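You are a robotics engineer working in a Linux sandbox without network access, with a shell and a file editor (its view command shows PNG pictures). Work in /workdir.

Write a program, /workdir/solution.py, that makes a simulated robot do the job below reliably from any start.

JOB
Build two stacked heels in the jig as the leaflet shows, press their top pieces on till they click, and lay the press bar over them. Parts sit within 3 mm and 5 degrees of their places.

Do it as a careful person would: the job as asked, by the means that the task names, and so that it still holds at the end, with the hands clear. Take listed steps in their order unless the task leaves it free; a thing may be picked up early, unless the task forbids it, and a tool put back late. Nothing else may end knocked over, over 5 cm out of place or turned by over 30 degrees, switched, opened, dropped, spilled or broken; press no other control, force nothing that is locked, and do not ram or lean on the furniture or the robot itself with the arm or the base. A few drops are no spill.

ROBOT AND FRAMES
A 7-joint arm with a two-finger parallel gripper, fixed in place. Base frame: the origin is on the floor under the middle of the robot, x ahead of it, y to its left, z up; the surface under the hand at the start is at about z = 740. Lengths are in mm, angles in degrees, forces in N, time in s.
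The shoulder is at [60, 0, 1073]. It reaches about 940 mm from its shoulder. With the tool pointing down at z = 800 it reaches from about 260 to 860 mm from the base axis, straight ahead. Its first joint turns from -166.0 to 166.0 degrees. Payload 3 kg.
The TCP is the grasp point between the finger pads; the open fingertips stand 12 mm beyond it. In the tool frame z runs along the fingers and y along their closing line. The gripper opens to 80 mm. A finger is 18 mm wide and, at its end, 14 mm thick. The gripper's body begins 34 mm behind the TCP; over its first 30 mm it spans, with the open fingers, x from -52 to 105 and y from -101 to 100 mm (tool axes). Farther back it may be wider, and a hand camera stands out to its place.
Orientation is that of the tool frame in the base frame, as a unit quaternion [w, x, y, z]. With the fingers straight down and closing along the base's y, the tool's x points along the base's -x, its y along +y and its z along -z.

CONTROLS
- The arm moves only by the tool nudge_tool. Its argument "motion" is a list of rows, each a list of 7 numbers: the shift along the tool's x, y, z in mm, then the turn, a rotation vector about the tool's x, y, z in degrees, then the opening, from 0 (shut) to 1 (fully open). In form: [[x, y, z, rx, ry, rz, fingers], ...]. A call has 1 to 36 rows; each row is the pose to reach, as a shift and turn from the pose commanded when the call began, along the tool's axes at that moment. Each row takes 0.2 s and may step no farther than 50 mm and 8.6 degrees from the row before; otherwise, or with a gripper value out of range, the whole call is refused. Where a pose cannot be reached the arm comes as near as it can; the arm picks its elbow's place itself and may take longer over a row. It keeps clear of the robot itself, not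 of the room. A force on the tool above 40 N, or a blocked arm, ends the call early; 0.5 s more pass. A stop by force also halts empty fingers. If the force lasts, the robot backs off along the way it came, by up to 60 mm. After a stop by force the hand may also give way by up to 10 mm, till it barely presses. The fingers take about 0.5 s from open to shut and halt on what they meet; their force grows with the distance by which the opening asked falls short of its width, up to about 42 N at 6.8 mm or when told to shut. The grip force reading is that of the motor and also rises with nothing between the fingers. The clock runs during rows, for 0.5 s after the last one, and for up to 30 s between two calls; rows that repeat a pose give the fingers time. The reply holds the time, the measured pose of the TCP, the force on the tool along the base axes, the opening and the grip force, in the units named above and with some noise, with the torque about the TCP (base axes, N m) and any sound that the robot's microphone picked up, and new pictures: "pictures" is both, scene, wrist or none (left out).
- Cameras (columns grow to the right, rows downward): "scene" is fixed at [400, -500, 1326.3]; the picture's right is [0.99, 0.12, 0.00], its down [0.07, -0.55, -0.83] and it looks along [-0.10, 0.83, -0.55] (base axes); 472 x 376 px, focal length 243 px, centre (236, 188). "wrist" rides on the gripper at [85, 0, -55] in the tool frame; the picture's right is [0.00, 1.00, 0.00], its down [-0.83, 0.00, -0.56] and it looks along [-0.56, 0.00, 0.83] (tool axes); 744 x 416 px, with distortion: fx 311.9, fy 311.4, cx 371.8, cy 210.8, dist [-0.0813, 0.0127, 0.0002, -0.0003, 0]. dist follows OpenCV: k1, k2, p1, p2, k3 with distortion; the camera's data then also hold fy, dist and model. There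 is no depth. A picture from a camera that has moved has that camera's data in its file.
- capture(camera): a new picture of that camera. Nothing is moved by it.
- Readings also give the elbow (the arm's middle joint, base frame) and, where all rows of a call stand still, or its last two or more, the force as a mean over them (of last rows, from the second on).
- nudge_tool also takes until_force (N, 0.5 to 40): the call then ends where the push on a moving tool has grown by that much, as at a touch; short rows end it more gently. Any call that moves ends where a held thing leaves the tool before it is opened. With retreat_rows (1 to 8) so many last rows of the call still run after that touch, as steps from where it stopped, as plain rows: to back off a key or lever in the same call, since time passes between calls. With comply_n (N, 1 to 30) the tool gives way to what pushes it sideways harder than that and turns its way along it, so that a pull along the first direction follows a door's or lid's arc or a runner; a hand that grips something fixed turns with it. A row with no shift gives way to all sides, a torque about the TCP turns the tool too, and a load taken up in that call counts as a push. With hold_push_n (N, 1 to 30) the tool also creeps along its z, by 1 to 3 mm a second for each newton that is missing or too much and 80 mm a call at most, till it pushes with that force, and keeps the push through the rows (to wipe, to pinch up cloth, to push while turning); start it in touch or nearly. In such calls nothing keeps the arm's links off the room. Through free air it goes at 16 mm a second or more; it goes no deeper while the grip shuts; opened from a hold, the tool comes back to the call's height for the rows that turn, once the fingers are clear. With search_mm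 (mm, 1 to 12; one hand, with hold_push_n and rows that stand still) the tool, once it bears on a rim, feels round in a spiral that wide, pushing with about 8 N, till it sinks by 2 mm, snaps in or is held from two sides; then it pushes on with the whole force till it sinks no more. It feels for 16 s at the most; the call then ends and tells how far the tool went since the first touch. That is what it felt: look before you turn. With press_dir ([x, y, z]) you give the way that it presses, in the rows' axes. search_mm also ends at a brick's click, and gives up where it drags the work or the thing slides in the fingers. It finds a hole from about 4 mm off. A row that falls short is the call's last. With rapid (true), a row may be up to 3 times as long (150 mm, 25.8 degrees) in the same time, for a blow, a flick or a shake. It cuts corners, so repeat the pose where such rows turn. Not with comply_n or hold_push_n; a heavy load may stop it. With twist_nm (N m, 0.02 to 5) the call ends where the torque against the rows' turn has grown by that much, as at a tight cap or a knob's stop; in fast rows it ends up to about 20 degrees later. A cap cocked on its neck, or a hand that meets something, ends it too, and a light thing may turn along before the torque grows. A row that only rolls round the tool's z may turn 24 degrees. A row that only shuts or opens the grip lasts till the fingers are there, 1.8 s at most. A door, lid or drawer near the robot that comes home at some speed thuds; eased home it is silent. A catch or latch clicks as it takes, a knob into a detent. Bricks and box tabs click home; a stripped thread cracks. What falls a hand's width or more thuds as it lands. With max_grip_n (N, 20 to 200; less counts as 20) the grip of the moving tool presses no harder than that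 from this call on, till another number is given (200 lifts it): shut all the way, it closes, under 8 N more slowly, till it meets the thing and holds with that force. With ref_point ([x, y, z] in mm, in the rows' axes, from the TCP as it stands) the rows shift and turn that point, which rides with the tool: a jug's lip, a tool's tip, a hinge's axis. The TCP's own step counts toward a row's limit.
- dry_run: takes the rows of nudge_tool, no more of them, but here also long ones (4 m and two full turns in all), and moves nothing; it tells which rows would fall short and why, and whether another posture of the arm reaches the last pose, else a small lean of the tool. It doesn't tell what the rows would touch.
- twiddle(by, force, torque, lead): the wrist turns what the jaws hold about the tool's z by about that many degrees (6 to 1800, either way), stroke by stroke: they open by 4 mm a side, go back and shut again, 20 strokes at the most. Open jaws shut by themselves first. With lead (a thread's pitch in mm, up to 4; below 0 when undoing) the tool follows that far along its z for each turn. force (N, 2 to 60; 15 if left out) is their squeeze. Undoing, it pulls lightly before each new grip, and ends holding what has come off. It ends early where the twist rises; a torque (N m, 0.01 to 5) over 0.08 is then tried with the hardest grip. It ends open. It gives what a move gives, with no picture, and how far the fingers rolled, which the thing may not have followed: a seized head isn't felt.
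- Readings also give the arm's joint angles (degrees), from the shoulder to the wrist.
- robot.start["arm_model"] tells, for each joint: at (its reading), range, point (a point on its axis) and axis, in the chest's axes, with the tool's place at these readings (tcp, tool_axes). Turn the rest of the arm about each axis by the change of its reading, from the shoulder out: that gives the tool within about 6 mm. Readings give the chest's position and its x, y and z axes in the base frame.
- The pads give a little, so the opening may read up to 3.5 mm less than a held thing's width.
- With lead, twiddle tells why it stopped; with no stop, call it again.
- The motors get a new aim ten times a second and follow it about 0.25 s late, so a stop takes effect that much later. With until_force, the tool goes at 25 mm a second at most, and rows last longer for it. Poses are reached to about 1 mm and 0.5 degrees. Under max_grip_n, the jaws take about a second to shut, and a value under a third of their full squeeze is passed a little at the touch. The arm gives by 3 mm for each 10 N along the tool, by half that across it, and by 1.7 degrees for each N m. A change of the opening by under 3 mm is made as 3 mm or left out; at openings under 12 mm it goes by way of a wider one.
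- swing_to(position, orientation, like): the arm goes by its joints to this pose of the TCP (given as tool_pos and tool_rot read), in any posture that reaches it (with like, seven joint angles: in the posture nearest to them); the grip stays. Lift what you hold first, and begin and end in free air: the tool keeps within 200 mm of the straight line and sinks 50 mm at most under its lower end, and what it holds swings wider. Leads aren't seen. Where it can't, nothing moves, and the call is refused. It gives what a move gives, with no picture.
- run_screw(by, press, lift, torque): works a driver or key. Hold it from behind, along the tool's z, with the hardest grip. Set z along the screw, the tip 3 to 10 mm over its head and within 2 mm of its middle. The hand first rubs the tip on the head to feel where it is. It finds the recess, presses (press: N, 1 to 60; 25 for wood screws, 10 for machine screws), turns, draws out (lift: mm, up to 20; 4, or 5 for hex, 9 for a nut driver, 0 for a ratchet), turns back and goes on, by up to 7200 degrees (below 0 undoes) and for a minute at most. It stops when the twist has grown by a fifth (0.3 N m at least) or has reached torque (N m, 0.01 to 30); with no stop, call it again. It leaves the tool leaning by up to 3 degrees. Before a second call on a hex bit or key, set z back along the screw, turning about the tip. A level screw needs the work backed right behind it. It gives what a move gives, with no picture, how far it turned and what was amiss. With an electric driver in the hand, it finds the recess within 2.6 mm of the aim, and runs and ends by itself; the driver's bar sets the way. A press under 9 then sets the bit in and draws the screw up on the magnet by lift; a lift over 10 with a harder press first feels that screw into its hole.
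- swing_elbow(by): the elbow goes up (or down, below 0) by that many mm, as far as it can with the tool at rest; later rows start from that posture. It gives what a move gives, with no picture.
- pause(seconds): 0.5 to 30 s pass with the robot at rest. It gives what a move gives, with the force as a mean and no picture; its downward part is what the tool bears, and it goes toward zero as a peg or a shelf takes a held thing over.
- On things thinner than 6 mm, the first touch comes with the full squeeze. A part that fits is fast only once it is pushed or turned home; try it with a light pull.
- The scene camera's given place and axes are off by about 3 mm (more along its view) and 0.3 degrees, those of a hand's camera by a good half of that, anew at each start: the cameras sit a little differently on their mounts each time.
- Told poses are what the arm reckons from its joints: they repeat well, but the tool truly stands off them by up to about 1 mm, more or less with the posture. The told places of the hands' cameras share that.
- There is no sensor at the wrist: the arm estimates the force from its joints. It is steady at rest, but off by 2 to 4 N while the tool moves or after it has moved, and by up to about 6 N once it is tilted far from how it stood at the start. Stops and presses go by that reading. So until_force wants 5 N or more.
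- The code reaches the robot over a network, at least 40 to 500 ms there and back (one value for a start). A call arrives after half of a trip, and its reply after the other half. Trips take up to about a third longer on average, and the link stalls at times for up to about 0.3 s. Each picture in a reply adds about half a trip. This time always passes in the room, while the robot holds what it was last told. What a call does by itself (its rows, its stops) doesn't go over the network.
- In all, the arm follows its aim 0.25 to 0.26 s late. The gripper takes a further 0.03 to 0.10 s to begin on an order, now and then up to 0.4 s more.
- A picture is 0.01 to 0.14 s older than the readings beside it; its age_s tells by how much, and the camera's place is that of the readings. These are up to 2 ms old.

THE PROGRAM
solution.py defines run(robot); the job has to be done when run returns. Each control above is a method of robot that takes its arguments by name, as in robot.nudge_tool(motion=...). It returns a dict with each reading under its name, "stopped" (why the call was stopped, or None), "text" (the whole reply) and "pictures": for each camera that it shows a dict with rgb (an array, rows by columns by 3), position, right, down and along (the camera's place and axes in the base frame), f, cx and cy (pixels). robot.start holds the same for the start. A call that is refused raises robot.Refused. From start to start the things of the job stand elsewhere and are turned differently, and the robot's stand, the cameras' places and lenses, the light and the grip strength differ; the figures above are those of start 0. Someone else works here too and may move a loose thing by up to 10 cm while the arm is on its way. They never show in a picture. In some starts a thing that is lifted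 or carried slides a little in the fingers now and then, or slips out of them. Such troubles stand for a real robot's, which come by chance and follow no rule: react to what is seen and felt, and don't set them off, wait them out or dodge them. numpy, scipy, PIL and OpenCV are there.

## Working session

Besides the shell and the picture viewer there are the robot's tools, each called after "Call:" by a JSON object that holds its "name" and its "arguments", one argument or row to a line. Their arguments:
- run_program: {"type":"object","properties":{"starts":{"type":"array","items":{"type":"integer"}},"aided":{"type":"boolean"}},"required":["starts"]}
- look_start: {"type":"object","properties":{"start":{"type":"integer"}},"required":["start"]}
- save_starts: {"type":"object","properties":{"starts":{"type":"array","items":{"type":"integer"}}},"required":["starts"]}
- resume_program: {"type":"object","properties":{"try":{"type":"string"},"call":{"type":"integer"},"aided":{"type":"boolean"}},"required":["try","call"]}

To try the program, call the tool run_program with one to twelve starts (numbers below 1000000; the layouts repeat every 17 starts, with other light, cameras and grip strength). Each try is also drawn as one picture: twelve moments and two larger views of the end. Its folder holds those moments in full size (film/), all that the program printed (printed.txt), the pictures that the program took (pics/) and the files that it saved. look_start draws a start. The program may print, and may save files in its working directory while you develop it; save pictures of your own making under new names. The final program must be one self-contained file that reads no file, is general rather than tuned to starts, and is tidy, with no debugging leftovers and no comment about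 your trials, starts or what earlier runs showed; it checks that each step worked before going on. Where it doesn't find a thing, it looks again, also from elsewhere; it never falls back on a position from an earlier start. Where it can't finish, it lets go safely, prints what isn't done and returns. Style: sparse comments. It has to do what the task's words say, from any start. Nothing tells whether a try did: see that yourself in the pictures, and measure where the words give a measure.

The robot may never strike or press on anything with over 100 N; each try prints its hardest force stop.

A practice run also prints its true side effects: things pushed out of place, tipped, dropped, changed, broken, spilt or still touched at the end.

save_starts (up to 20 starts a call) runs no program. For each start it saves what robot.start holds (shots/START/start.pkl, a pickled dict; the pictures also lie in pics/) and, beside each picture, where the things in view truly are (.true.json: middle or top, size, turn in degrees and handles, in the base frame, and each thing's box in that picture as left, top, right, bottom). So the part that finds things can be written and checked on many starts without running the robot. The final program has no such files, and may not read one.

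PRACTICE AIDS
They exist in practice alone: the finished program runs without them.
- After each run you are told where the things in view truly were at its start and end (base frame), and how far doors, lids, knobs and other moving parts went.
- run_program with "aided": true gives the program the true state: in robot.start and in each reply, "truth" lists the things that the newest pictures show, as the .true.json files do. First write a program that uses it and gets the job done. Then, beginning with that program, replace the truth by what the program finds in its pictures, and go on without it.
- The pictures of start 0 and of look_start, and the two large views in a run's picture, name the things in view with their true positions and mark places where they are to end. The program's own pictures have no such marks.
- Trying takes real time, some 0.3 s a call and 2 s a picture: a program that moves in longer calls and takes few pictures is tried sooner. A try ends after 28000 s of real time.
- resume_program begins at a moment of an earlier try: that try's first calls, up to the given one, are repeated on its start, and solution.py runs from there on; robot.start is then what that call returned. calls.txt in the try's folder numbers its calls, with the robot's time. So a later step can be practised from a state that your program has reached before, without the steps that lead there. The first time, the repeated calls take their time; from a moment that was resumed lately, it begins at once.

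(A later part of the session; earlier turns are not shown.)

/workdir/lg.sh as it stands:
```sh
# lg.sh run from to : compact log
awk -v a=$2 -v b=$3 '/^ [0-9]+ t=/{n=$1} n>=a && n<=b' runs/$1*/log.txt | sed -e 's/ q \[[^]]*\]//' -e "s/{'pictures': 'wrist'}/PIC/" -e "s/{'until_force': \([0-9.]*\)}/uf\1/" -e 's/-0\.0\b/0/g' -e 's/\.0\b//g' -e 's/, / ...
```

Call:
{"name": "run_program", "arguments": {
  "starts": [102,103,104,105,106,107,108,109,110,111,112,113]
}}

```text
start 102: the program ran to its end; ended at 821 s after 402 calls; force stops 0; side effects: none; picture: runs/024_start102/film.png
truly, at the start (base frame, mm): heel seat middle [352.0, 509.0, 773.0], turned -132.0 degrees; heel lift middle [134.0, 492.0, 744.0], turned -42.0 degrees; heel lift middle [403.0, 721.0, 744.0], turned -55.0 degrees; heel lift middle [407.0, 576.0, 744.0], turned 34.0 degrees; heel lift middle [154.0, 633.0, 744.0], turned -61.0 degrees; heel lift middle [258.0, 558.0, 744.0], turned -90.0 degrees; heel seat middle [705.0, 275.0, 773.0], turned 99.0 degrees; heel lift middle [421.0, 366.0, 744.0], turned -64.0 degrees; heel lift middle [855.0, 71.0, 744.0], turned 0.0 degrees; heel lift middle [850.0, 319.0, 744.0], turned 22.0 degrees; heel lift middle [817.0, 201.0, 744.0], turned 118.0 degrees; heel lift middle [627.0, 88.0, 744.0], turned -19.0 degrees; press bar middle [613.0, 481.0, 748.0], turned -44.0 degrees; top piece middle [226.0, 446.0, 745.0], turned -127.0 degrees; top piece middle [548.0, 259.0, 745.0], turned -175.0 degrees
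truly, at the end (base frame, mm): heel seat middle [523.0, 464.0, 785.0], turned -45.0 degrees; heel lift middle [521.0, 463.0, 770.0], turned -45.0 degrees; heel lift middle [520.0, 462.0, 779.0], turned -45.0 degrees; heel lift middle [519.0, 460.0, 788.0], turned -45.0 degrees; heel lift middle [518.0, 459.0, 797.0], turned -45.0 degrees; heel lift middle [517.0, 458.0, 806.0], turned -43.0 degrees; heel seat middle [605.0, 381.0, 785.0], turned -44.0 degrees; heel lift middle [604.0, 381.0, 770.0], turned -44.0 degrees; heel lift middle [603.0, 379.0, 779.0], turned -44.0 degrees; heel lift middle [601.0, 378.0, 788.0], turned -44.0 degrees; heel lift middle [600.0, 376.0, 797.0], turned -44.0 degrees; heel lift middle [599.0, 375.0, 806.0], turned -43.0 degrees; press bar middle [556.0, 414.0, 830.0], turned -45.0 degrees; top piece middle [515.0, 457.0, 817.0], turned -45.0 degrees; top piece middle [597.0, 374.0, 817.0], turned -44.0 degrees; leaflet middle [810.0, 635.0, 873.0], turned -55.0 degrees
[114] !tan lift did not come up with the hand [115] SLIP tan lift [-325.  104.   33.] [212] blocked red  [214] slide red  [2,0,-2,0,1,-1] [280] slide crea [4,0,-3,0,2,-2] [361] DRAW [402] OK clicks 2 cpu 37s

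start 103: the program ran to its end; ended at 916 s after 437 calls; force stops 0; side effects: none; picture: runs/024_start103/film.png
truly, at the start (base frame, mm): heel seat middle [385.0, 713.0, 773.0], turned -28.0 degrees; heel lift middle [458.0, 572.0, 744.0], turned 126.0 degrees; heel lift middle [687.0, 618.0, 744.0], turned 59.0 degrees; heel lift middle [482.0, 296.0, 744.0], turned -59.0 degrees; heel lift middle [441.0, 453.0, 744.0], turned 16.0 degrees; heel lift middle [666.0, 493.0, 744.0], turned -78.0 degrees; heel seat middle [742.0, 63.0, 773.0], turned 32.0 degrees; heel lift middle [666.0, -74.0, 744.0], turned 139.0 degrees; heel lift middle [370.0, 53.0, 744.0], turned 162.0 degrees; heel lift middle [636.0, -284.0, 744.0], turned -32.0 degrees; heel lift middle [521.0, -7.0, 744.0], turned 96.0 degrees; heel lift middle [360.0, 174.0, 744.0], turned 86.0 degrees; press bar middle [720.0, 263.0, 748.0], turned -87.0 degrees; top piece middle [592.0, 483.0, 745.0], turned -28.0 degrees; top piece middle [520.0, -188.0, 745.0], turned 173.0 degrees
truly, at the end (base frame, mm): heel seat middle [596.0, 308.0, 785.0], turned -90.0 degrees; heel lift middle [594.0, 309.0, 770.0], turned -90.0 degrees; heel lift middle [593.0, 309.0, 779.0], turned -90.0 degrees; heel lift middle [592.0, 309.0, 788.0], turned -90.0 degrees; heel lift middle [590.0, 309.0, 797.0], turned -91.0 degrees; heel lift middle [587.0, 308.0, 806.0], turned -93.0 degrees; heel seat middle [597.0, 192.0, 785.0], turned -90.0 degrees; heel lift middle [595.0, 192.0, 770.0], turned -90.0 degrees; heel lift middle [594.0, 191.0, 779.0], turned -90.0 degrees; heel lift middle [592.0, 191.0, 788.0], turned -90.0 degrees; heel lift middle [590.0, 191.0, 797.0], turned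 -90.0 degrees; heel lift middle [588.0, 192.0, 806.0], turned -92.0 degrees; press bar middle [585.0, 250.0, 830.0], turned -90.0 degrees; top piece middle [586.0, 308.0, 817.0], turned -89.0 degrees; top piece middle [586.0, 192.0, 817.0], turned -91.0 degrees; leaflet middle [932.0, 211.0, 873.0], turned -93.0 degrees
[267] slide gree [1,0,-3,0,0,0] [300] SLIP top piece [ 136. -107.   91.] [367] stray [-8,-199,18,140,90] [437] OK clicks 2 cpu 39s

start 104: the program ran to its end; ended at 901 s after 431 calls; force stops 0; side effects: none; picture: runs/024_start104/film.png
truly, at the start (base frame, mm): heel seat middle [90.0, 686.0, 773.0], turned 115.0 degrees; heel lift middle [408.0, 332.0, 744.0], turned 19.0 degrees; heel lift middle [352.0, 641.0, 744.0], turned -45.0 degrees; heel lift middle [333.0, 396.0, 744.0], turned 118.0 degrees; heel lift middle [258.0, 685.0, 744.0], turned 150.0 degrees; heel lift middle [501.0, 704.0, 744.0], turned -76.0 degrees; heel seat middle [466.0, 256.0, 773.0], turned -155.0 degrees; heel lift middle [748.0, 343.0, 744.0], turned -76.0 degrees; heel lift middle [553.0, 143.0, 744.0], turned -130.0 degrees; heel lift middle [846.0, 181.0, 744.0], turned -123.0 degrees; heel lift middle [731.0, 61.0, 744.0], turned 106.0 degrees; heel lift middle [696.0, 276.0, 744.0], turned 59.0 degrees; press bar middle [578.0, 493.0, 748.0], turned -31.0 degrees; top piece middle [648.0, 174.0, 745.0], turned 12.0 degrees
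truly, at the end (base frame, mm): heel seat middle [452.0, 464.0, 785.0], turned -46.0 degrees; heel lift middle [450.0, 463.0, 770.0], turned -45.0 degrees; heel lift middle [449.0, 462.0, 779.0], turned -45.0 degrees; heel lift middle [448.0, 461.0, 788.0], turned -46.0 degrees; heel lift middle [446.0, 459.0, 797.0], turned -45.0 degrees; heel lift middle [445.0, 457.0, 806.0], turned -46.0 degrees; heel seat middle [534.0, 382.0, 785.0], turned -44.0 degrees; heel lift middle [534.0, 380.0, 770.0], turned -44.0 degrees; heel lift middle [533.0, 379.0, 779.0], turned -45.0 degrees; heel lift middle [531.0, 378.0, 788.0], turned -42.0 degrees; heel lift middle [530.0, 376.0, 797.0], turned -45.0 degrees; heel lift middle [529.0, 375.0, 806.0], turned -44.0 degrees; press bar middle [485.0, 414.0, 830.0], turned -45.0 degrees; top piece middle [444.0, 457.0, 817.0], turned -45.0 degrees; top piece middle [527.0, 374.0, 817.0], turned -45.0 degrees; leaflet middle [797.0, 580.0, 873.0], turned -46.0 degrees
[431] OK clicks 2 cpu 35s

start 105: the program ran to its end; ended at 991 s after 478 calls; force stops 0; side effects: none; picture: runs/024_start105/film.png
truly, at the start (base frame, mm): heel seat middle [672.0, 516.0, 773.0], turned -68.0 degrees; heel lift middle [571.0, 434.0, 744.0], turned -104.0 degrees; heel lift middle [364.0, 445.0, 744.0], turned 63.0 degrees; heel lift middle [777.0, 82.0, 744.0], turned 94.0 degrees; heel lift middle [490.0, 207.0, 744.0], turned 81.0 degrees; heel lift middle [583.0, 234.0, 744.0], turned -79.0 degrees; heel seat middle [468.0, -89.0, 773.0], turned 96.0 degrees; heel lift middle [587.0, -134.0, 744.0], turned -147.0 degrees; heel lift middle [683.0, -523.0, 744.0], turned 25.0 degrees; heel lift middle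 [343.0, -176.0, 744.0], turned 30.0 degrees; heel lift middle [731.0, -383.0, 744.0], turned 48.0 degrees; heel lift middle [618.0, -308.0, 744.0], turned -108.0 degrees; press bar middle [677.0, -22.0, 748.0], turned -90.0 degrees; top piece middle [767.0, 373.0, 745.0], turned -180.0 degrees; top piece middle [367.0, -260.0, 745.0], turned -102.0 degrees
truly, at the end (base frame, mm): heel seat middle [598.0, 108.0, 785.0], turned -90.0 degrees; heel lift middle [596.0, 108.0, 770.0], turned -91.0 degrees; heel lift middle [595.0, 109.0, 779.0], turned -90.0 degrees; heel lift middle [592.0, 108.0, 788.0], turned -90.0 degrees; heel lift middle [591.0, 108.0, 797.0], turned -90.0 degrees; heel lift middle [589.0, 108.0, 806.0], turned -90.0 degrees; heel seat middle [598.0, -8.0, 785.0], turned -90.0 degrees; heel lift middle [596.0, -9.0, 770.0], turned -90.0 degrees; heel lift middle [595.0, -8.0, 779.0], turned -90.0 degrees; heel lift middle [593.0, -8.0, 788.0], turned -89.0 degrees; heel lift middle [591.0, -8.0, 797.0], turned -90.0 degrees; heel lift middle [589.0, -8.0, 806.0], turned -89.0 degrees; press bar middle [585.0, 50.0, 830.0], turned -90.0 degrees; top piece middle [587.0, 108.0, 817.0], turned -90.0 degrees; top piece middle [587.0, -8.0, 817.0], turned -90.0 degrees; leaflet middle [935.0, 62.0, 873.0], turned -88.0 degrees
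[127] slide brow [2,0,-2,0,1,0] [343] SLIP green lift [228. -50.  79.] [360] SLIP green lift [ 93. -76. 101.] [478] OK clicks 2 cpu 41s

start 106: the program ran to its end; ended at 817 s after 380 calls; force stops 0; side effects: none; picture: runs/024_start106/film.png
truly, at the start (base frame, mm): heel seat middle [622.0, 256.0, 773.0], turned 82.0 degrees; heel lift middle [441.0, 405.0, 744.0], turned 158.0 degrees; heel lift middle [721.0, 419.0, 744.0], turned -113.0 degrees; heel lift middle [772.0, 315.0, 744.0], turned 10.0 degrees; heel lift middle [552.0, 573.0, 744.0], turned -135.0 degrees; heel lift middle [433.0, 97.0, 744.0], turned 55.0 degrees; heel seat middle [644.0, -192.0, 773.0], turned -159.0 degrees; heel lift middle [868.0, -229.0, 744.0], turned -162.0 degrees; heel lift middle [359.0, -365.0, 744.0], turned 133.0 degrees; heel lift middle [433.0, -254.0, 744.0], turned 146.0 degrees; heel lift middle [546.0, -427.0, 744.0], turned 63.0 degrees; heel lift middle [437.0, -429.0, 744.0], turned 9.0 degrees; press bar middle [757.0, -90.0, 748.0], turned 83.0 degrees; top piece middle [572.0, 350.0, 745.0], turned -2.0 degrees; top piece middle [542.0, -282.0, 745.0], turned 110.0 degrees
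truly, at the end (base frame, mm): heel seat middle [597.0, 58.0, 785.0], turned -90.0 degrees; heel lift middle [595.0, 59.0, 770.0], turned -90.0 degrees; heel lift middle [593.0, 59.0, 779.0], turned -90.0 degrees; heel lift middle [592.0, 59.0, 788.0], turned -90.0 degrees; heel lift middle [590.0, 58.0, 797.0], turned -91.0 degrees; heel lift middle [588.0, 58.0, 806.0], turned -93.0 degrees; heel seat middle [597.0, -59.0, 785.0], turned -90.0 degrees; heel lift middle [595.0, -59.0, 770.0], turned -90.0 degrees; heel lift middle [594.0, -59.0, 779.0], turned -90.0 degrees; heel lift middle [592.0, -58.0, 788.0], turned -90.0 degrees; heel lift middle [589.0, -59.0, 797.0], turned -90.0 degrees; heel lift middle [588.0, -59.0, 806.0], turned -90.0 degrees; press bar middle [585.0, 0.0, 830.0], turned 90.0 degrees; top piece middle [587.0, 58.0, 817.0], turned -89.0 degrees; top piece middle [586.0, -59.0, 817.0], turned -90.0 degrees; leaflet middle [922.0, 123.0, 873.0], turned -92.0 degrees
[380] OK clicks 2 cpu 34s

start 107: the program ran to its end; ended at 814 s after 386 calls; force stops 0; side effects: none; picture: runs/024_start107/film.png
truly, at the start (base frame, mm): heel seat middle [348.0, 623.0, 773.0], turned -126.0 degrees; heel lift middle [369.0, 780.0, 744.0], turned 127.0 degrees; heel lift middle [167.0, 457.0, 744.0], turned -115.0 degrees; heel lift middle [665.0, 478.0, 744.0], turned -167.0 degrees; heel lift middle [42.0, 641.0, 744.0], turned -119.0 degrees; heel lift middle [250.0, 316.0, 744.0], turned 75.0 degrees; heel seat middle [355.0, 350.0, 773.0], turned -136.0 degrees; heel lift middle [862.0, 13.0, 744.0], turned -57.0 degrees; heel lift middle [788.0, 202.0, 744.0], turned -15.0 degrees; heel lift middle [499.0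, 101.0, 744.0], turned 106.0 degrees; heel lift middle [431.0, 191.0, 744.0], turned -76.0 degrees; heel lift middle [870.0, 173.0, 744.0], turned 49.0 degrees; press bar middle [563.0, 470.0, 748.0], turned -45.0 degrees; top piece middle [522.0, 650.0, 745.0], turned -129.0 degrees; top piece middle [768.0, 407.0, 745.0], turned 139.0 degrees
truly, at the end (base frame, mm): heel seat middle [487.0, 428.0, 785.0], turned -45.0 degrees; heel lift middle [486.0, 428.0, 770.0], turned -44.0 degrees; heel lift middle [485.0, 427.0, 779.0], turned -44.0 degrees; heel lift middle [483.0, 424.0, 788.0], turned -45.0 degrees; heel lift middle [482.0, 423.0, 797.0], turned -45.0 degrees; heel lift middle [481.0, 423.0, 806.0], turned -47.0 degrees; heel seat middle [570.0, 346.0, 785.0], turned -44.0 degrees; heel lift middle [569.0, 345.0, 770.0], turned -44.0 degrees; heel lift middle [568.0, 344.0, 779.0], turned -45.0 degrees; heel lift middle [567.0, 342.0, 788.0], turned -45.0 degrees; heel lift middle [565.0, 341.0, 797.0], turned -45.0 degrees; heel lift middle [564.0, 340.0, 806.0], turned -45.0 degrees; press bar middle [520.0, 378.0, 830.0], turned -45.0 degrees; top piece middle [480.0, 421.0, 817.0], turned -45.0 degrees; top piece middle [562.0, 339.0, 817.0], turned -45.0 degrees; leaflet middle [831.0, 571.0, 873.0], turned -37.0 degrees
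[357] DRAW [386] OK clicks 2 cpu 33s

start 108: the program ran to its end; ended at 841 s after 380 calls; force stops 1, the hardest at 43 N; side effects: none; picture: runs/024_start108/film.png
truly, at the start (base frame, mm): heel seat middle [512.0, 445.0, 773.0], turned -97.0 degrees; heel lift middle [616.0, 402.0, 744.0], turned 140.0 degrees; heel lift middle [705.0, 187.0, 744.0], turned -55.0 degrees; heel lift middle [377.0, 177.0, 744.0], turned 1.0 degrees; heel lift middle [494.0, 156.0, 744.0], turned 24.0 degrees; heel lift middle [632.0, 274.0, 744.0], turned -12.0 degrees; heel seat middle [400.0, -291.0, 773.0], turned 36.0 degrees; heel lift middle [455.0, 19.0, 744.0], turned -146.0 degrees; heel lift middle [539.0, -557.0, 744.0], turned -98.0 degrees; heel lift middle [505.0, -197.0, 744.0], turned 127.0 degrees; heel lift middle [635.0, -306.0, 744.0], turned 80.0 degrees; heel lift middle [393.0, -192.0, 744.0], turned 166.0 degrees; press bar middle [732.0, -210.0, 748.0], turned -92.0 degrees; top piece middle [742.0, 388.0, 745.0], turned -34.0 degrees; top piece middle [732.0, 108.0, 745.0], turned -27.0 degrees
truly, at the end (base frame, mm): heel seat middle [597.0, 58.0, 785.0], turned -90.0 degrees; heel lift middle [595.0, 58.0, 770.0], turned -89.0 degrees; heel lift middle [594.0, 59.0, 779.0], turned -90.0 degrees; heel lift middle [592.0, 58.0, 788.0], turned -90.0 degrees; heel lift middle [590.0, 58.0, 797.0], turned -89.0 degrees; heel lift middle [587.0, 58.0, 806.0], turned -90.0 degrees; heel seat middle [597.0, -58.0, 785.0], turned -89.0 degrees; heel lift middle [596.0, -59.0, 770.0], turned -90.0 degrees; heel lift middle [595.0, -59.0, 779.0], turned -89.0 degrees; heel lift middle [593.0, -59.0, 788.0], turned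 -89.0 degrees; heel lift middle [591.0, -59.0, 797.0], turned -89.0 degrees; heel lift middle [589.0, -59.0, 806.0], turned -89.0 degrees; press bar middle [586.0, -1.0, 830.0], turned -90.0 degrees; top piece middle [586.0, 58.0, 817.0], turned -89.0 degrees; top piece middle [587.0, -59.0, 817.0], turned -90.0 degrees; leaflet middle [951.0, -45.0, 873.0], turned -87.0 degrees
[47] slide heel [10,-4,-5,0,2,-1] [47] !heel seat has slid too far in the fingers [50] slide heel [-3,1,-5,0,0,0] [173] SLIP tan lift [347. -57.  33.] [380] OK clicks 2 cpu 37s

start 109: the program ran to its end; ended at 857 s after 377 calls; force stops 0; side effects: none; picture: runs/024_start109/film.png
truly, at the start (base frame, mm): heel seat middle [307.0, 756.0, 773.0], turned -177.0 degrees; heel lift middle [52.0, 754.0, 744.0], turned 33.0 degrees; heel lift middle [224.0, 490.0, 744.0], turned -83.0 degrees; heel lift middle [375.0, 671.0, 744.0], turned 131.0 degrees; heel lift middle [271.0, 414.0, 744.0], turned -107.0 degrees; heel lift middle [209.0, 736.0, 744.0], turned -42.0 degrees; heel seat middle [379.0, 357.0, 773.0], turned -164.0 degrees; heel lift middle [796.0, 438.0, 744.0], turned -1.0 degrees; heel lift middle [599.0, 339.0, 744.0], turned -121.0 degrees; heel lift middle [820.0, 203.0, 744.0], turned 13.0 degrees; heel lift middle [686.0, 290.0, 744.0], turned 1.0 degrees; heel lift middle [485.0, 177.0, 744.0], turned 26.0 degrees; press bar middle [552.0, 552.0, 748.0], turned 153.0 degrees; top piece middle [254.0, 602.0, 745.0], turned 166.0 degrees; top piece middle [729.0, 378.0, 745.0], turned -162.0 degrees
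truly, at the end (base frame, mm): heel seat middle [416.0, 499.0, 785.0], turned -46.0 degrees; heel lift middle [415.0, 499.0, 770.0], turned -45.0 degrees; heel lift middle [414.0, 497.0, 779.0], turned -45.0 degrees; heel lift middle [413.0, 496.0, 788.0], turned -45.0 degrees; heel lift middle [411.0, 495.0, 797.0], turned -46.0 degrees; heel lift middle [410.0, 493.0, 806.0], turned -47.0 degrees; heel seat middle [499.0, 417.0, 785.0], turned -44.0 degrees; heel lift middle [498.0, 415.0, 770.0], turned -45.0 degrees; heel lift middle [497.0, 413.0, 779.0], turned -45.0 degrees; heel lift middle [495.0, 412.0, 788.0], turned -45.0 degrees; heel lift middle [494.0, 412.0, 797.0], turned -45.0 degrees; heel lift middle [493.0, 411.0, 806.0], turned -44.0 degrees; press bar middle [449.0, 450.0, 830.0], turned 135.0 degrees; top piece middle [409.0, 492.0, 817.0], turned -45.0 degrees; top piece middle [492.0, 409.0, 817.0], turned -46.0 degrees; leaflet middle [684.0, 728.0, 873.0], turned -40.0 degrees
[44] !jaws missed the heel seat [377] OK clicks 2 cpu 33s

start 110: the program ran to its end; ended at 833 s after 401 calls; force stops 0; side effects: none; picture: runs/024_start110/film.png
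truly, at the start (base frame, mm): heel seat middle [523.0, 384.0, 773.0], turned -107.0 degrees; heel lift middle [644.0, 152.0, 744.0], turned -179.0 degrees; heel lift middle [489.0, 243.0, 744.0], turned -85.0 degrees; heel lift middle [423.0, 89.0, 744.0], turned -148.0 degrees; heel lift middle [700.0, 270.0, 744.0], turned -96.0 degrees; heel lift middle [784.0, -62.0, 744.0], turned -72.0 degrees; heel seat middle [760.0, -323.0, 773.0], turned -137.0 degrees; heel lift middle [586.0, -328.0, 744.0], turned 102.0 degrees; heel lift middle [418.0, -585.0, 744.0], turned -95.0 degrees; heel lift middle [652.0, -469.0, 744.0], turned -164.0 degrees; heel lift middle [509.0, -562.0, 744.0], turned -154.0 degrees; heel lift middle [768.0, -511.0, 744.0], turned -23.0 degrees; press bar middle [684.0, -170.0, 748.0], turned -90.0 degrees; top piece middle [611.0, 62.0, 745.0], turned -81.0 degrees; top piece middle [574.0, -473.0, 745.0], turned -168.0 degrees
truly, at the end (base frame, mm): heel seat middle [598.0, -92.0, 785.0], turned -90.0 degrees; heel lift middle [595.0, -92.0, 770.0], turned -90.0 degrees; heel lift middle [594.0, -92.0, 779.0], turned -90.0 degrees; heel lift middle [593.0, -93.0, 788.0], turned -90.0 degrees; heel lift middle [590.0, -92.0, 797.0], turned -90.0 degrees; heel lift middle [589.0, -92.0, 806.0], turned -90.0 degrees; heel seat middle [597.0, -208.0, 785.0], turned -89.0 degrees; heel lift middle [595.0, -209.0, 770.0], turned -90.0 degrees; heel lift middle [594.0, -209.0, 779.0], turned -90.0 degrees; heel lift middle [592.0, -209.0, 788.0], turned -90.0 degrees; heel lift middle [591.0, -209.0, 797.0], turned -90.0 degrees; heel lift middle [589.0, -209.0, 806.0], turned -89.0 degrees; press bar middle [585.0, -150.0, 830.0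], turned -90.0 degrees; top piece middle [587.0, -92.0, 817.0], turned -90.0 degrees; top piece middle [587.0, -208.0, 817.0], turned -90.0 degrees; leaflet middle [943.0, -141.0, 873.0], turned -95.0 degrees
[157] slide tan  [2,0,-2,0,0,-1] [176] slide red  [3,0,-3,0,2,-1] [225] slide crea [1,0,-2,0,1,-1] [368] DRAW [401] OK clicks 2 cpu 34s

start 111: the program ran to its end; ended at 878 s after 415 calls; force stops 0; side effects: none; picture: runs/024_start111/film.png
truly, at the start (base frame, mm): heel seat middle [296.0, 752.0, 773.0], turned 14.0 degrees; heel lift middle [477.0, 668.0, 744.0], turned -72.0 degrees; heel lift middle [230.0, 601.0, 744.0], turned -39.0 degrees; heel lift middle [314.0, 392.0, 744.0], turned 57.0 degrees; heel lift middle [383.0, 450.0, 744.0], turned 129.0 degrees; heel lift middle [420.0, 554.0, 744.0], turned 60.0 degrees; heel seat middle [414.0, 340.0, 773.0], turned 153.0 degrees; heel lift middle [788.0, 349.0, 744.0], turned 17.0 degrees; heel lift middle [899.0, -35.0, 744.0], turned 85.0 degrees; heel lift middle [852.0, 164.0, 744.0], turned 80.0 degrees; heel lift middle [860.0, 275.0, 744.0], turned 113.0 degrees; heel lift middle [620.0, 137.0, 744.0], turned 173.0 degrees; press bar middle [643.0, 507.0, 748.0], turned -46.0 degrees; top piece middle [336.0, 564.0, 745.0], turned 138.0 degrees; top piece middle [800.0, 54.0, 745.0], turned 46.0 degrees
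truly, at the end (base frame, mm): heel seat middle [522.0, 463.0, 785.0], turned -45.0 degrees; heel lift middle [521.0, 461.0, 770.0], turned -44.0 degrees; heel lift middle [520.0, 460.0, 779.0], turned -46.0 degrees; heel lift middle [518.0, 459.0, 788.0], turned -46.0 degrees; heel lift middle [517.0, 457.0, 797.0], turned -45.0 degrees; heel lift middle [516.0, 456.0, 806.0], turned -45.0 degrees; heel seat middle [605.0, 382.0, 785.0], turned -45.0 degrees; heel lift middle [604.0, 381.0, 770.0], turned -44.0 degrees; heel lift middle [603.0, 379.0, 779.0], turned -45.0 degrees; heel lift middle [602.0, 378.0, 788.0], turned -44.0 degrees; heel lift middle [600.0, 377.0, 797.0], turned -45.0 degrees; heel lift middle [599.0, 375.0, 806.0], turned -45.0 degrees; press bar middle [556.0, 414.0, 830.0], turned -45.0 degrees; top piece middle [515.0, 456.0, 817.0], turned -44.0 degrees; top piece middle [598.0, 374.0, 817.0], turned -45.0 degrees; leaflet middle [768.0, 667.0, 873.0], turned -48.0 degrees
[176] SLIP red lift [ -58. -152.   43.] [224] SLIP red lift [221. -88.  35.] [242] slide red  [4,0,-3,0,2,-2] [415] OK clicks 2 cpu 35s

start 112: the program ran to its end; ended at 846 s after 420 calls; force stops 0; side effects: none; picture: runs/024_start112/film.png
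truly, at the start (base frame, mm): heel seat middle [149.0, 774.0, 773.0], turned -100.0 degrees; heel lift middle [441.0, 681.0, 744.0], turned -125.0 degrees; heel lift middle [296.0, 529.0, 744.0], turned 26.0 degrees; heel lift middle [372.0, 291.0, 744.0], turned -71.0 degrees; heel lift middle [220.0, 466.0, 744.0], turned 132.0 degrees; heel lift middle [641.0, 404.0, 744.0], turned -76.0 degrees; heel seat middle [891.0, 111.0, 773.0], turned 17.0 degrees; heel lift middle [683.0, 306.0, 744.0], turned 71.0 degrees; heel lift middle [755.0, 173.0, 744.0], turned 159.0 degrees; heel lift middle [800.0, 31.0, 744.0], turned 81.0 degrees; heel lift middle [451.0, 217.0, 744.0], turned 58.0 degrees; heel lift middle [560.0, 106.0, 744.0], turned -112.0 degrees; press bar middle [610.0, 541.0, 748.0], turned -43.0 degrees; top piece middle [322.0, 721.0, 745.0], turned 64.0 degrees; top piece middle [684.0, 136.0, 745.0], turned 29.0 degrees
truly, at the end (base frame, mm): heel seat middle [452.0, 463.0, 785.0], turned -44.0 degrees; heel lift middle [451.0, 462.0, 770.0], turned -44.0 degrees; heel lift middle [450.0, 461.0, 779.0], turned -44.0 degrees; heel lift middle [448.0, 459.0, 788.0], turned -44.0 degrees; heel lift middle [447.0, 458.0, 797.0], turned -44.0 degrees; heel lift middle [446.0, 456.0, 806.0], turned -43.0 degrees; heel seat middle [534.0, 381.0, 785.0], turned -45.0 degrees; heel lift middle [533.0, 380.0, 770.0], turned -45.0 degrees; heel lift middle [531.0, 379.0, 779.0], turned -45.0 degrees; heel lift middle [531.0, 377.0, 788.0], turned -48.0 degrees; heel lift middle [530.0, 376.0, 797.0], turned -44.0 degrees; heel lift middle [529.0, 375.0, 806.0], turned -45.0 degrees; press bar middle [485.0, 414.0, 830.0], turned -45.0 degrees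; top piece middle [445.0, 456.0, 817.0], turned -44.0 degrees; top piece middle [527.0, 374.0, 817.0], turned -45.0 degrees; leaflet middle [788.0, 606.0, 873.0], turned -57.0 degrees
[91] slide heel [-10,-2,-2,1,-5,0] [91] !heel seat has slid too far in the fingers [420] OK clicks 2 cpu 37s

start 113: the program ran to its end; ended at 719 s after 354 calls; force stops 0; side effects: none; picture: runs/024_start113/film.png
truly, at the start (base frame, mm): heel seat middle [349.0, 713.0, 773.0], turned 79.0 degrees; heel lift middle [116.0, 557.0, 744.0], turned 123.0 degrees; heel lift middle [481.0, 666.0, 744.0], turned 137.0 degrees; heel lift middle [230.0, 497.0, 744.0], turned 1.0 degrees; heel lift middle [245.0, 741.0, 744.0], turned 16.0 degrees; heel lift middle [298.0, 431.0, 744.0], turned 175.0 degrees; heel seat middle [421.0, 198.0, 773.0], turned 46.0 degrees; heel lift middle [622.0, 352.0, 744.0], turned -31.0 degrees; heel lift middle [560.0, 277.0, 744.0], turned 1.0 degrees; heel lift middle [811.0, 239.0, 744.0], turned 51.0 degrees; heel lift middle [839.0, 390.0, 744.0], turned 35.0 degrees; heel lift middle [641.0, 34.0, 744.0], turned 141.0 degrees; press bar middle [621.0, 465.0, 748.0], turned 132.0 degrees; top piece middle [199.0, 645.0, 745.0], turned 81.0 degrees; top piece middle [697.0, 295.0, 745.0], turned 14.0 degrees
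truly, at the end (base frame, mm): heel seat middle [417.0, 499.0, 785.0], turned -46.0 degrees; heel lift middle [415.0, 499.0, 770.0], turned -46.0 degrees; heel lift middle [414.0, 497.0, 779.0], turned -45.0 degrees; heel lift middle [412.0, 495.0, 788.0], turned -46.0 degrees; heel lift middle [411.0, 494.0, 797.0], turned -46.0 degrees; heel lift middle [410.0, 493.0, 806.0], turned -46.0 degrees; heel seat middle [499.0, 417.0, 785.0], turned -45.0 degrees; heel lift middle [498.0, 415.0, 770.0], turned -45.0 degrees; heel lift middle [497.0, 415.0, 779.0], turned -45.0 degrees; heel lift middle [496.0, 413.0, 788.0], turned -45.0 degrees; heel lift middle [494.0, 412.0, 797.0], turned -45.0 degrees; heel lift middle [493.0, 411.0, 806.0], turned -45.0 degrees; press bar middle [449.0, 449.0, 830.0], turned 135.0 degrees; top piece middle [409.0, 492.0, 817.0], turned -45.0 degrees; top piece middle [491.0, 410.0, 817.0], turned -45.0 degrees; leaflet middle [648.0, 761.0, 873.0], turned -49.0 degrees
[354] OK clicks 2 cpu 30s
```

```bash
cd /workdir && sh lg.sh 024_start108 38 62 | cut -c1-190; echo; sh lg.sh 024_start109 38 48 | cut -c1-190
```

```text
 38 1x[0 0 0 0 0 0 1] PIC -> [474.4 111 1040.1] F [2.3 0 0.6] g 79.9 
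SURVEY = ('heel seat [512. 444.] -97; heel seat [ 399. -291.] 35; brown lift [616. 401.] 140; brown lift [454. 19.] -146; tan lift [704. 186.] -55; tan lift [ 538. -557.] -98; red lift [ 505
FIT_PART ('heel seat' -1)
 39 15x[-155.2 307.9 131.7 10.7 -15.6 -67.5 0.8] -> [498.2 435.9 866.7] F [0.8 0.2 -0.2] g 59.9 
 40 1x[0 0 0 0 0 0 0.8] PIC -> [499.1 435.6 867.1] F [0.4 -0.2 0.2] g 59.9 
 fit <genexpr> heel seat chg [-0.61 -0.17 -0. 0. -0. -0.14] sup 0.93 seen 1.00
 fit <genexpr> heel seat chg [-0. 0. -0. 0. -0. -0.01] sup 0.93 seen 1.00
APPROACH = ('heel seat' ([499.46 446.17 741.74 -97.02 0. ]) ('cost' 0 'w' 5 ([ 9. 0. 38.]) -180 'lean' 0)) (15.9s)
 41 3x[-1.5 0.9 0 0.2 0 -0.2 0.2] -> [498.6 437.4 866.9] F [0.9 0.1 -0.1] g 17.3 
 42 16x[0.3 0.1 73.2 0.1 0.1 0.4 0.2] uf10 -> [498.4 437.7 794.4] F [0.1 -0.8 0.1] g 17.3 
 43 7x[0.4 0.1 14.7 -0.3 -0.3 -0.2 0.2] uf8 -> [498 436.9 779.7] F [0.6 -0.8 0.5] g 17.3 
 44 4x[0 0 0 0 0 0 0] -> [498.2 436.8 779.1] F [0.9 -0.3 1] g 5.1 
 45 5x[0 0 -20 0 0 0 0] uf20 -> [498.5 436.6 799.6] F [0.5 1 1.3] g 4.3 
 46 18x[374 -134.5 -40.4 0.2 0.1 -7.4 0] -> [586.3 48.9 839.3] F [-0.9 1.4 0.2] g 4.1 
 47 1x[0 0 0 0 0 0 0] PIC -> [586 48.7 838.8] F [-0.8 1.4 0.1] g 4.1 
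 fit check_hold heel seat chg [ 0.49 -0.31 -0.16 -0.05 0.15 -0.86] sup 0.17 seen 0.65
 fit check_hold heel seat chg [ 0.53 -0.16 -0.01 -0. 0. -0.23] sup 0.36 seen 0.76
 fit check_hold heel seat chg [ 0.05 0.23 -0. -0.02 0.01 -0.4 ] sup 0.33 seen 0.74
 fit check_hold heel seat chg [ 0.1 0.3 -0.01 -0.01 0.11 0.36] sup 0.53 seen 0.74
 fit check_hold heel seat chg [-1.07 0.21 -0.3 0.46 1.81 -1.08] sup 0.65 seen 0.74
 fit check_hold heel seat chg [-0.39 0.2 -0. -0. -0.01 -0.46] sup 0.33 seen 0.77
PRINT slide heel [10 -4 -5 0 2 -1]
PRINT trouble: the heel seat has slid too far in the fingers
 48 4x[0 0 0 0 0 0 0] -> [586 48.7 838.8] F [-0.7 1.6 0.1] g 4.1 
 49 3x[0 0 -15 0 0 0 0] -> [586 48.6 854] F [1.3 0.9 -0.2] g 4.1 
 50 1x[0 0 0 0 0 0 0] PIC -> [586 48.6 854] F [1.4 0.7 -0.3] g 4.1 
 fit check_hold heel seat chg [-0.23 -0.19 0.13 0.1 0.37 0.2 ] sup 0.53 seen 0.74
 fit check_hold heel seat chg [ 0.2 0.15 -0.01 -0.06 0.02 -0.74] sup 0.44 seen 0.74
 fit check_hold heel seat chg [-2.31 -0.24 -4.27 -0.02 -0.29 -1.43] sup 0.68 seen 0.76
 fit check_hold heel seat chg [-0.38 0.11 -0. 0.02 0.04 -1.66] sup 0.56 seen 0.74
 fit check_hold heel seat chg [-1.03 -0.11 -2.18 0.19 -0.39 -0.93] sup 0.71 seen 0.76
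 fit check_hold heel seat chg [-0.2 0.02 0.01 0.09 -0.04 0.06] sup 0.69 seen 0.74
 fit check_hold heel seat chg [ 0.21 0.02 0.13 0.31 -0.27 0.13] sup 0.70 seen 0.76
 fit check_hold heel seat chg [ 0.1 0.22 0. 0.02 -0.01 -1.63] sup 0.56 seen 0.75
 fit check_hold heel seat chg [-1.47 -0.57 -3.75 0.37 -1.51 -0.03] sup 0.72 seen 0.77
PRINT slide heel [-3 1 -5 0 0 0]
PARKING_PLACE = (([691.48 49.69 789.6 -89.49 178.22]) ([688.44 50.52 741.73 -89.81 0. ])) (0.5s)
 51 5x[-0.2 -105.5 4.4 -0.7 1.8 0 0] -> [691.9 49.7 849.1] F [2.1 0.4 -1.5] g 4.1 
 52 11x[-1.6 -0.1 53.5 -0.1 -0.1 0 0] uf8 -> [692.5 49.9 800] F [1.2 1.4 1.5] g 4.1 row 11: TOUCH
 53 4x[0 0 0 0 0 0 0.2] -> [691.1 49.5 799.9] F [2 1.6 0.3] g 14 
 54 3x[1.3 0 -45 0 0 0 0.2] -> [691.4 50.4 844.1] F [1.7 0.8 0.1] g 14 
 55 17x[82 12 -103.2 -15.3 11.7 92.1 1] -> [682.2 -28.5 951] F [1.5 1.9 0.7] g 79.9 
 56 1x[0 0 0 0 0 0 1] PIC -> [682.1 -28.6 950.7] F [1.9 2.2 0.6] g 79.9 
 57 5x[70.6 68.8 23.4 2.1 0.1 -6.7 1] -> [610.4 42.6 949.9] F [2 -0.8 -0.9] g 79.9 
 58 1x[0 0 0 0 0 0 1] PIC -> [610.5 42.6 949.7] F [1.8 -0.8 -1.1] g 79.9 
 59 5x[-71.1 80 -23.5 2.2 0.1 -7.2 1] -> [679.2 128.7 950.8] F [0.8 0 0.4] g 79.9 
 60 1x[0 0 0 0 0 0 1] PIC -> [679 128.6 950.8] F [0.9 -0.1 0.2] g 79.9 
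 fit search_around heel seat chg [-0.02 0.3 -0.12 0.49 -0.86 -0.27] sup 0.95 seen 1.00
SEARCH = True (15.3s)
 61 15x[-23 -82.3 85.9 12.6 -14.8 -78.3 0.8] -> [691.8 48.1 861.5] F [0.7 -0.3 0.2] g 59.9 
 62 1x[0 0 0 0 0 0 0.8] PIC -> [691.7 47.6 861.1] F [0.3 -0.1 0] g 59.9 
 fit <genexpr> heel seat chg [-0.39 0.21 -0.01 0. -0. -0.16] sup 0.92 seen 1.00
 fit <genexpr> heel seat chg [ 0. -0. -0. 0. -0. 0.01] sup 0.92 seen 1.00
APPROACH = ('heel seat' ([691.72 56.98 741.74 -89.08 0. ]) ('cost' 0 'w' 5 ([ 9. 0. 38.]) -180 'lean' 0)) (8.8s)

 38 15x[-401.4 118.8 50.8 -5.4 -23.5 62.3 0.8] -> [298.6 769.3 869] F [-0.2 1.1 0.1] g 60.1 
 39 1x[0 0 0 0 0 0 0.8] PIC -> [298.9 769.1 868.8] F [-0.1 1.6 -0.2] g 60.1 
 fit <genexpr> heel seat chg [ 0.23 -0.43 -0. 0. -0. 0.28] sup 0.99 seen 1.00
 fit <genexpr> heel seat chg [-0. 0. -0. 0. -0. 0.01] sup 0.99 seen 1.00
APPROACH = ('heel seat' ([ 305.97 769.33 740.94 -177.28 0. ]) ('cost' 104.8 'w' 5 ([ 9. 0. 39.]) -180 'lean' 8)) (14.3s)
 40 3x[1.9 -0.1 -0.3 0 0.3 -0.6 0.2] -> [296.7 768.8 868.8] F [0.8 1.8 -0.1] g 17 
 41 16x[10.2 -0.1 74.2 0.2 0 0.3 0.2] uf10 -> [297.1 768.6 793.9] F [-0.8 1.3 1.1] g 17 
 42 7x[2.1 0.3 13.8 0 0 -0.2 0.2] uf8 -> [297.1 768.7 780.2] F [0.3 2.1 0.8] g 17 
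 43 4x[0 0 0 0 0 0 0] -> [297.1 768.7 780.1] F [0.2 2.1 0.7] g 0 
 44 4x[0 0 0 0 0 0 0.2] -> [297.1 768.7 780.1] F [0.2 2.2 0.9] g 17 
PRINT trouble: the jaws missed the heel seat
 45 5x[-8.5 0.1 -60.2 0 0 0 0.2] -> [296.8 768.8 840] F [0.1 1.6 -0.8] g 17 
 46 14x[-32.7 -175.1 -106.3 5.6 23.1 -63.9 1] -> [323.6 595.2 951.4] F [0.9 3 -0.9] g 80 
 47 1x[0 0 0 0 0 0 1] PIC -> [323.2 595.3 951.2] F [0.5 2.8 -1.2] g 80 
 48 5x[69.8 59 23.6 1.7 0 -5.4 1] -> [240 551.6 950.3] F [1 1.3 -1.6] g 80 
```

View /workdir/runs/024_start108/film.png

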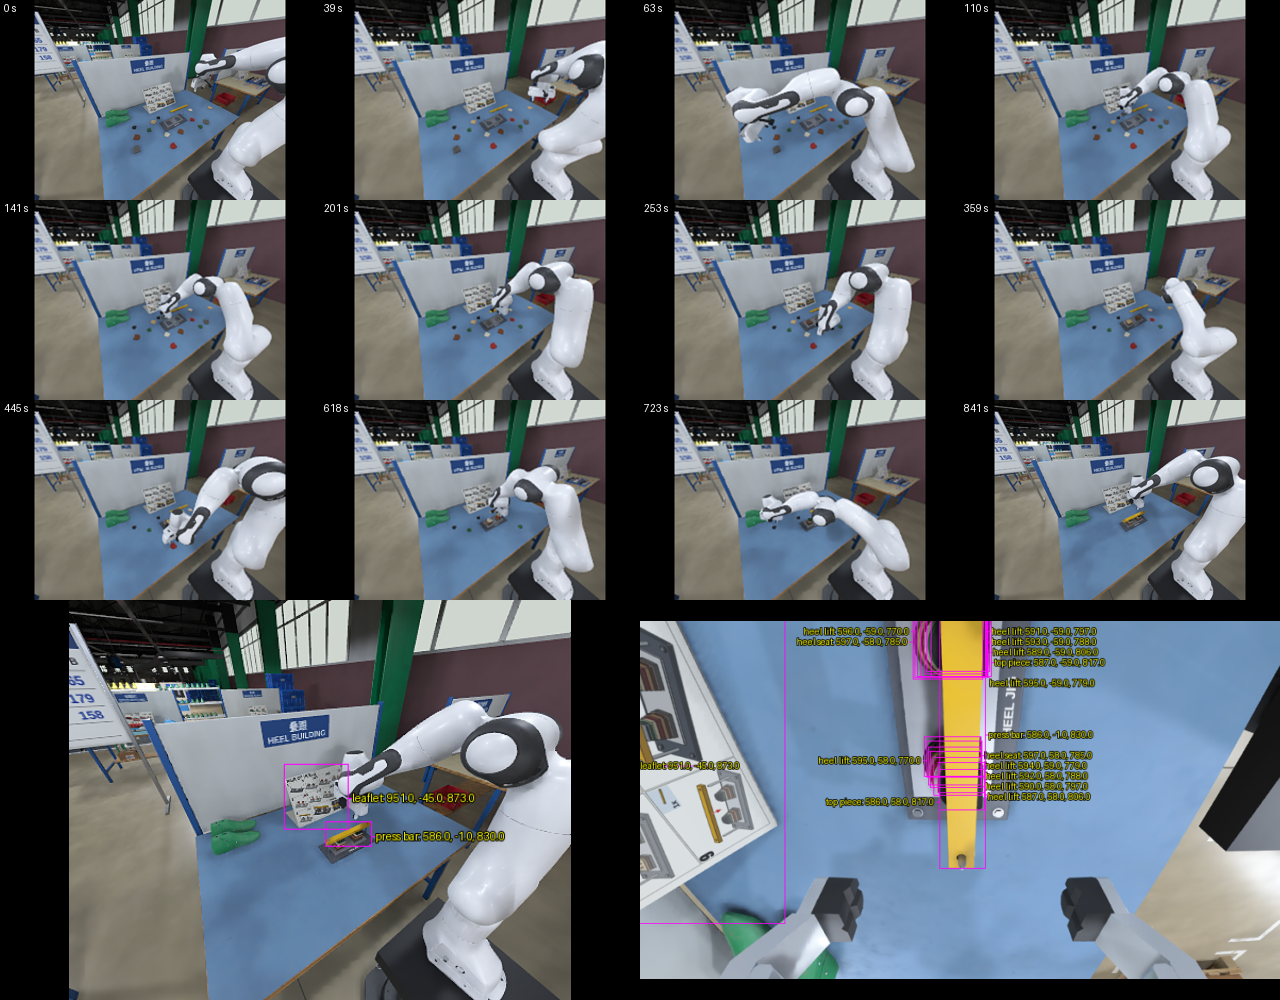

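```bash
cd /workdir && grep -n -i -E "stopped in row" runs/024_start108/log.txt | grep -v TOUCH | cut -c1-330; grep -c . runs/024_start108/log.txt; grep -i -E "force" runs/024_start108/calls.txt | grep -v until_force | head -5 | cut -c1-300; tail -3 runs/024_start108/printed.txt
```

```text
185: 126 t=265.6 4x[0.0, 0.0, 0.0, -0.0, 0.0, -0.0, 0.8]  -> [453.6, 15.3, 755.9] F [0.7, -0.5, 1.5] g 65.9 q [6, 21, -2, 153, 9, 4, -8] stopped in row 1: the force on the tool passed its limit at 43 N (the readings are from after the stop)
254: 173 t=376.6 26x[501.4, -20.1, -71.3, -0.1, 0.1, -8.6, 0.5]  -> [528.5, -347.0, 775.2] F [1.3, 0.4, -1.6] g 41.0 q [-34, 34, -2, 118, 2, 27, 56] stopped in row 9: the held thing left the tool
534
[47] slide heel [10,-4,-5,0,2,-1] [47] !heel seat has slid too far in the fingers [50] slide heel [-3,1,-5,0,0,0] [173] SLIP tan lift [347. -57.  33.] [380] OK clicks 2 cpu 37s
```

```bash
cd /workdir && sh lg.sh 024_start108 117 130 | cut -c1-200; grep -E "^ (11[7-9]|12[0-7]) t" runs/024_start108/log.txt | sed 's/.* q //' | cut -c1-40
```

```text
 117 1x[0 0 0 0 0 0 0.9] PIC -> [452.6 18.8 834.5] F [1.3 0.1 0.8] g 68.6 
 fit <genexpr> brown lift chg [-0.28 -0.31 -0.02 0. -0.01 -0.24] sup 0.99 seen 1.00
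 fit <genexpr> brown lift chg [-0.01 -0. -0.02 0. -0.01 -0.01] sup 0.99 seen 1.00
APPROACH = ('brown lift' ([ 447.91 27.84 741.71 -146.13 0.01]) ('cost' 100 'w' 56.7 ([ 0. 10.45 13.5 ]) -180 'lean' 0)) (6.5s)
 118 3x[-1.1 -0.3 0 0 0.1 0.2 0.9] -> [454.1 19.1 834.6] F [1.1 -0.3 1] g 68.6 
 119 14x[0.4 0.3 65.4 0 0.1 -0.3 0.9] uf10 -> [454.1 19.7 769.2] F [2 1.5 0.8] g 68.6 
 120 7x[0.6 -0.2 14 0 0.1 0.2 0.9] uf8 -> [453.4 19 755.2] F [1.1 1.1 0.7] g 68.6 
 121 4x[0 0 0 0 0 0 0.6] -> [453.4 19.1 755.5] F [1.1 1.3 1.1] g 55.9 
 122 4x[0 0 -20 0 0 0 0.6] uf20 -> [453.3 19 775] F [1.5 -0.5 -0.7] g 55.9 
PARKING_PLACE = (([ 453.49 15.28 755.23 -176.39 179.96]) ([ 453.2 25.73 741.73 -176.39 0. ])) (0.2s)
 123 7x[1.9 -3.2 -0.2 0.1 0.1 30 0.6] -> [453.5 15.1 775.5] F [1.9 -0.1 0.4] g 55.9 
 124 3x[0 0.2 14.3 0 -0.2 0.4 0.6] uf8 -> [453.3 15.2 761.2] F [1.4 1.1 0.7] g 55.9 
 125 8x[0 0 7.5 0 0 0 0.6] uf5 -> [453.4 15.2 755.6] F [1.3 0.2 2] g 55.9 row 8: TOUCH
 126 4x[0 0 0 0 0 0 0.8] -> [453.6 15.3 755.9] F [0.7 -0.5 1.5] g 65.9 row 1: the force on the tool passed its limit at 43 N (the readings are from after the stop)
 127 3x[-0.2 0 -45 0 0 0 0.8] -> [453.4 15.4 800.9] F [0.2 1.1 -0.1] g 65.9 
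 128 27x[-0.6 -0.3 -29.8 0.3 0.6 179.9 0.9] -> [454.5 15.1 830.7] F [0.6 -0.3 0.8] g 68.9 
 129 swing_to {'position': [454.5 15.1 830.7] 'orientation': [-0.002 1 0.03 0] 'like': [-0.3999999999999986 5.722766187553049 2.4307631194816075 156.8909221983785 -0.172617676710491 17.490479189077824
 130 1x[0 0 0 0 0 0 0.9] PIC -> [454.5 15.2 830.6] F [-0.5 -0.1 0.2] g 68.9 
 fit <genexpr> brown lift chg [ 0.28 -0.2 0.01 0. -0. 1.96] sup 0.22 seen 1.00
 fit <genexpr> brown lift chg [ 0.01 -0. -0.02 0. 0.01 -0.01] sup 0.98 seen 1.00
APPROACH = ('brown lift' ([ 456. 29.52 741.69 -175.48 0.01]) ('cost' 0 'w' 56.7 ([ 0. 10.45 14. ]) 0 'lean' 0)) (10.8s)
[-3, 4, 5, 157, -1, 17, -30] 
[-3, 4, 5, 157, -1, 17, -30] 
[2, 18, 0, 154, 0, 6, -31] 
[2, 21, 0, 154, 0, 4, -30] 
[2, 21, 0, 154, 0, 4, -30] 
[2, 17, 0, 155, 0, 7, -30] 
[8, 17, -4, 154, 8, 8, -8] 
[8, 20, -3, 154, 9, 5, -8] 
[7, 21, -2, 153, 9, 4, -8] stopped in ro
[6, 21, -2, 153, 9, 4, -8] stopped in ro
[11, 11, -7, 156, 6, 11, -5] 
```

```bash
cd /workdir && grep -E "APPROACH = \('heel seat|SEARCH|INSPECT" runs/024_start109/log.txt | head -4 | cut -c1-140; grep -h -E "APPROACH" runs/024_*/log.txt | sed -E "s/.*\('([a-z ]+)', array.*\('cost', ([0-9.]+).*/\1 \2/; s/.*\('([a-z ]+)', array.*None.*/\1 none/" | awk '{c=$NF; k=(c=="none")?"none":(c<100?"final":(c<120?"easy":(c<145?"mid":"hard"))); n[$(NF-1)" "k]++} END{for(i in n) print i,n[i]}' | sort
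```

```text
APPROACH = ('heel seat', array([ 305.97,  769.33,  740.94, -177.28,    0.  ]), ('cost', 104.8, 'w', 5, array([ 9.,  0., 39.]), -180, 'lean',
SEARCH = True (17.1s)
APPROACH = ('heel seat', array([358.84, 805.83, 740.93, 163.88,   0.01]), ('cost', 125.2, 'w', 23.0, array([ 0.,  0., 39.]), 90, 'lean', 22)
APPROACH = ('heel seat', array([295.87, 721.61, 740.94, 164.58,   0.  ]), ('cost', 0.0, 'w', 5, array([ 9.,  0., 38.]), -180, 'lean', 0)) (1
bar easy 4
bar final 12
bar hard 4
lift easy 44
lift final 125
lift mid 3
lift none 1
piece easy 6
piece final 25
piece hard 1
seat easy 8
seat final 26
seat mid 1
seat none 1
```

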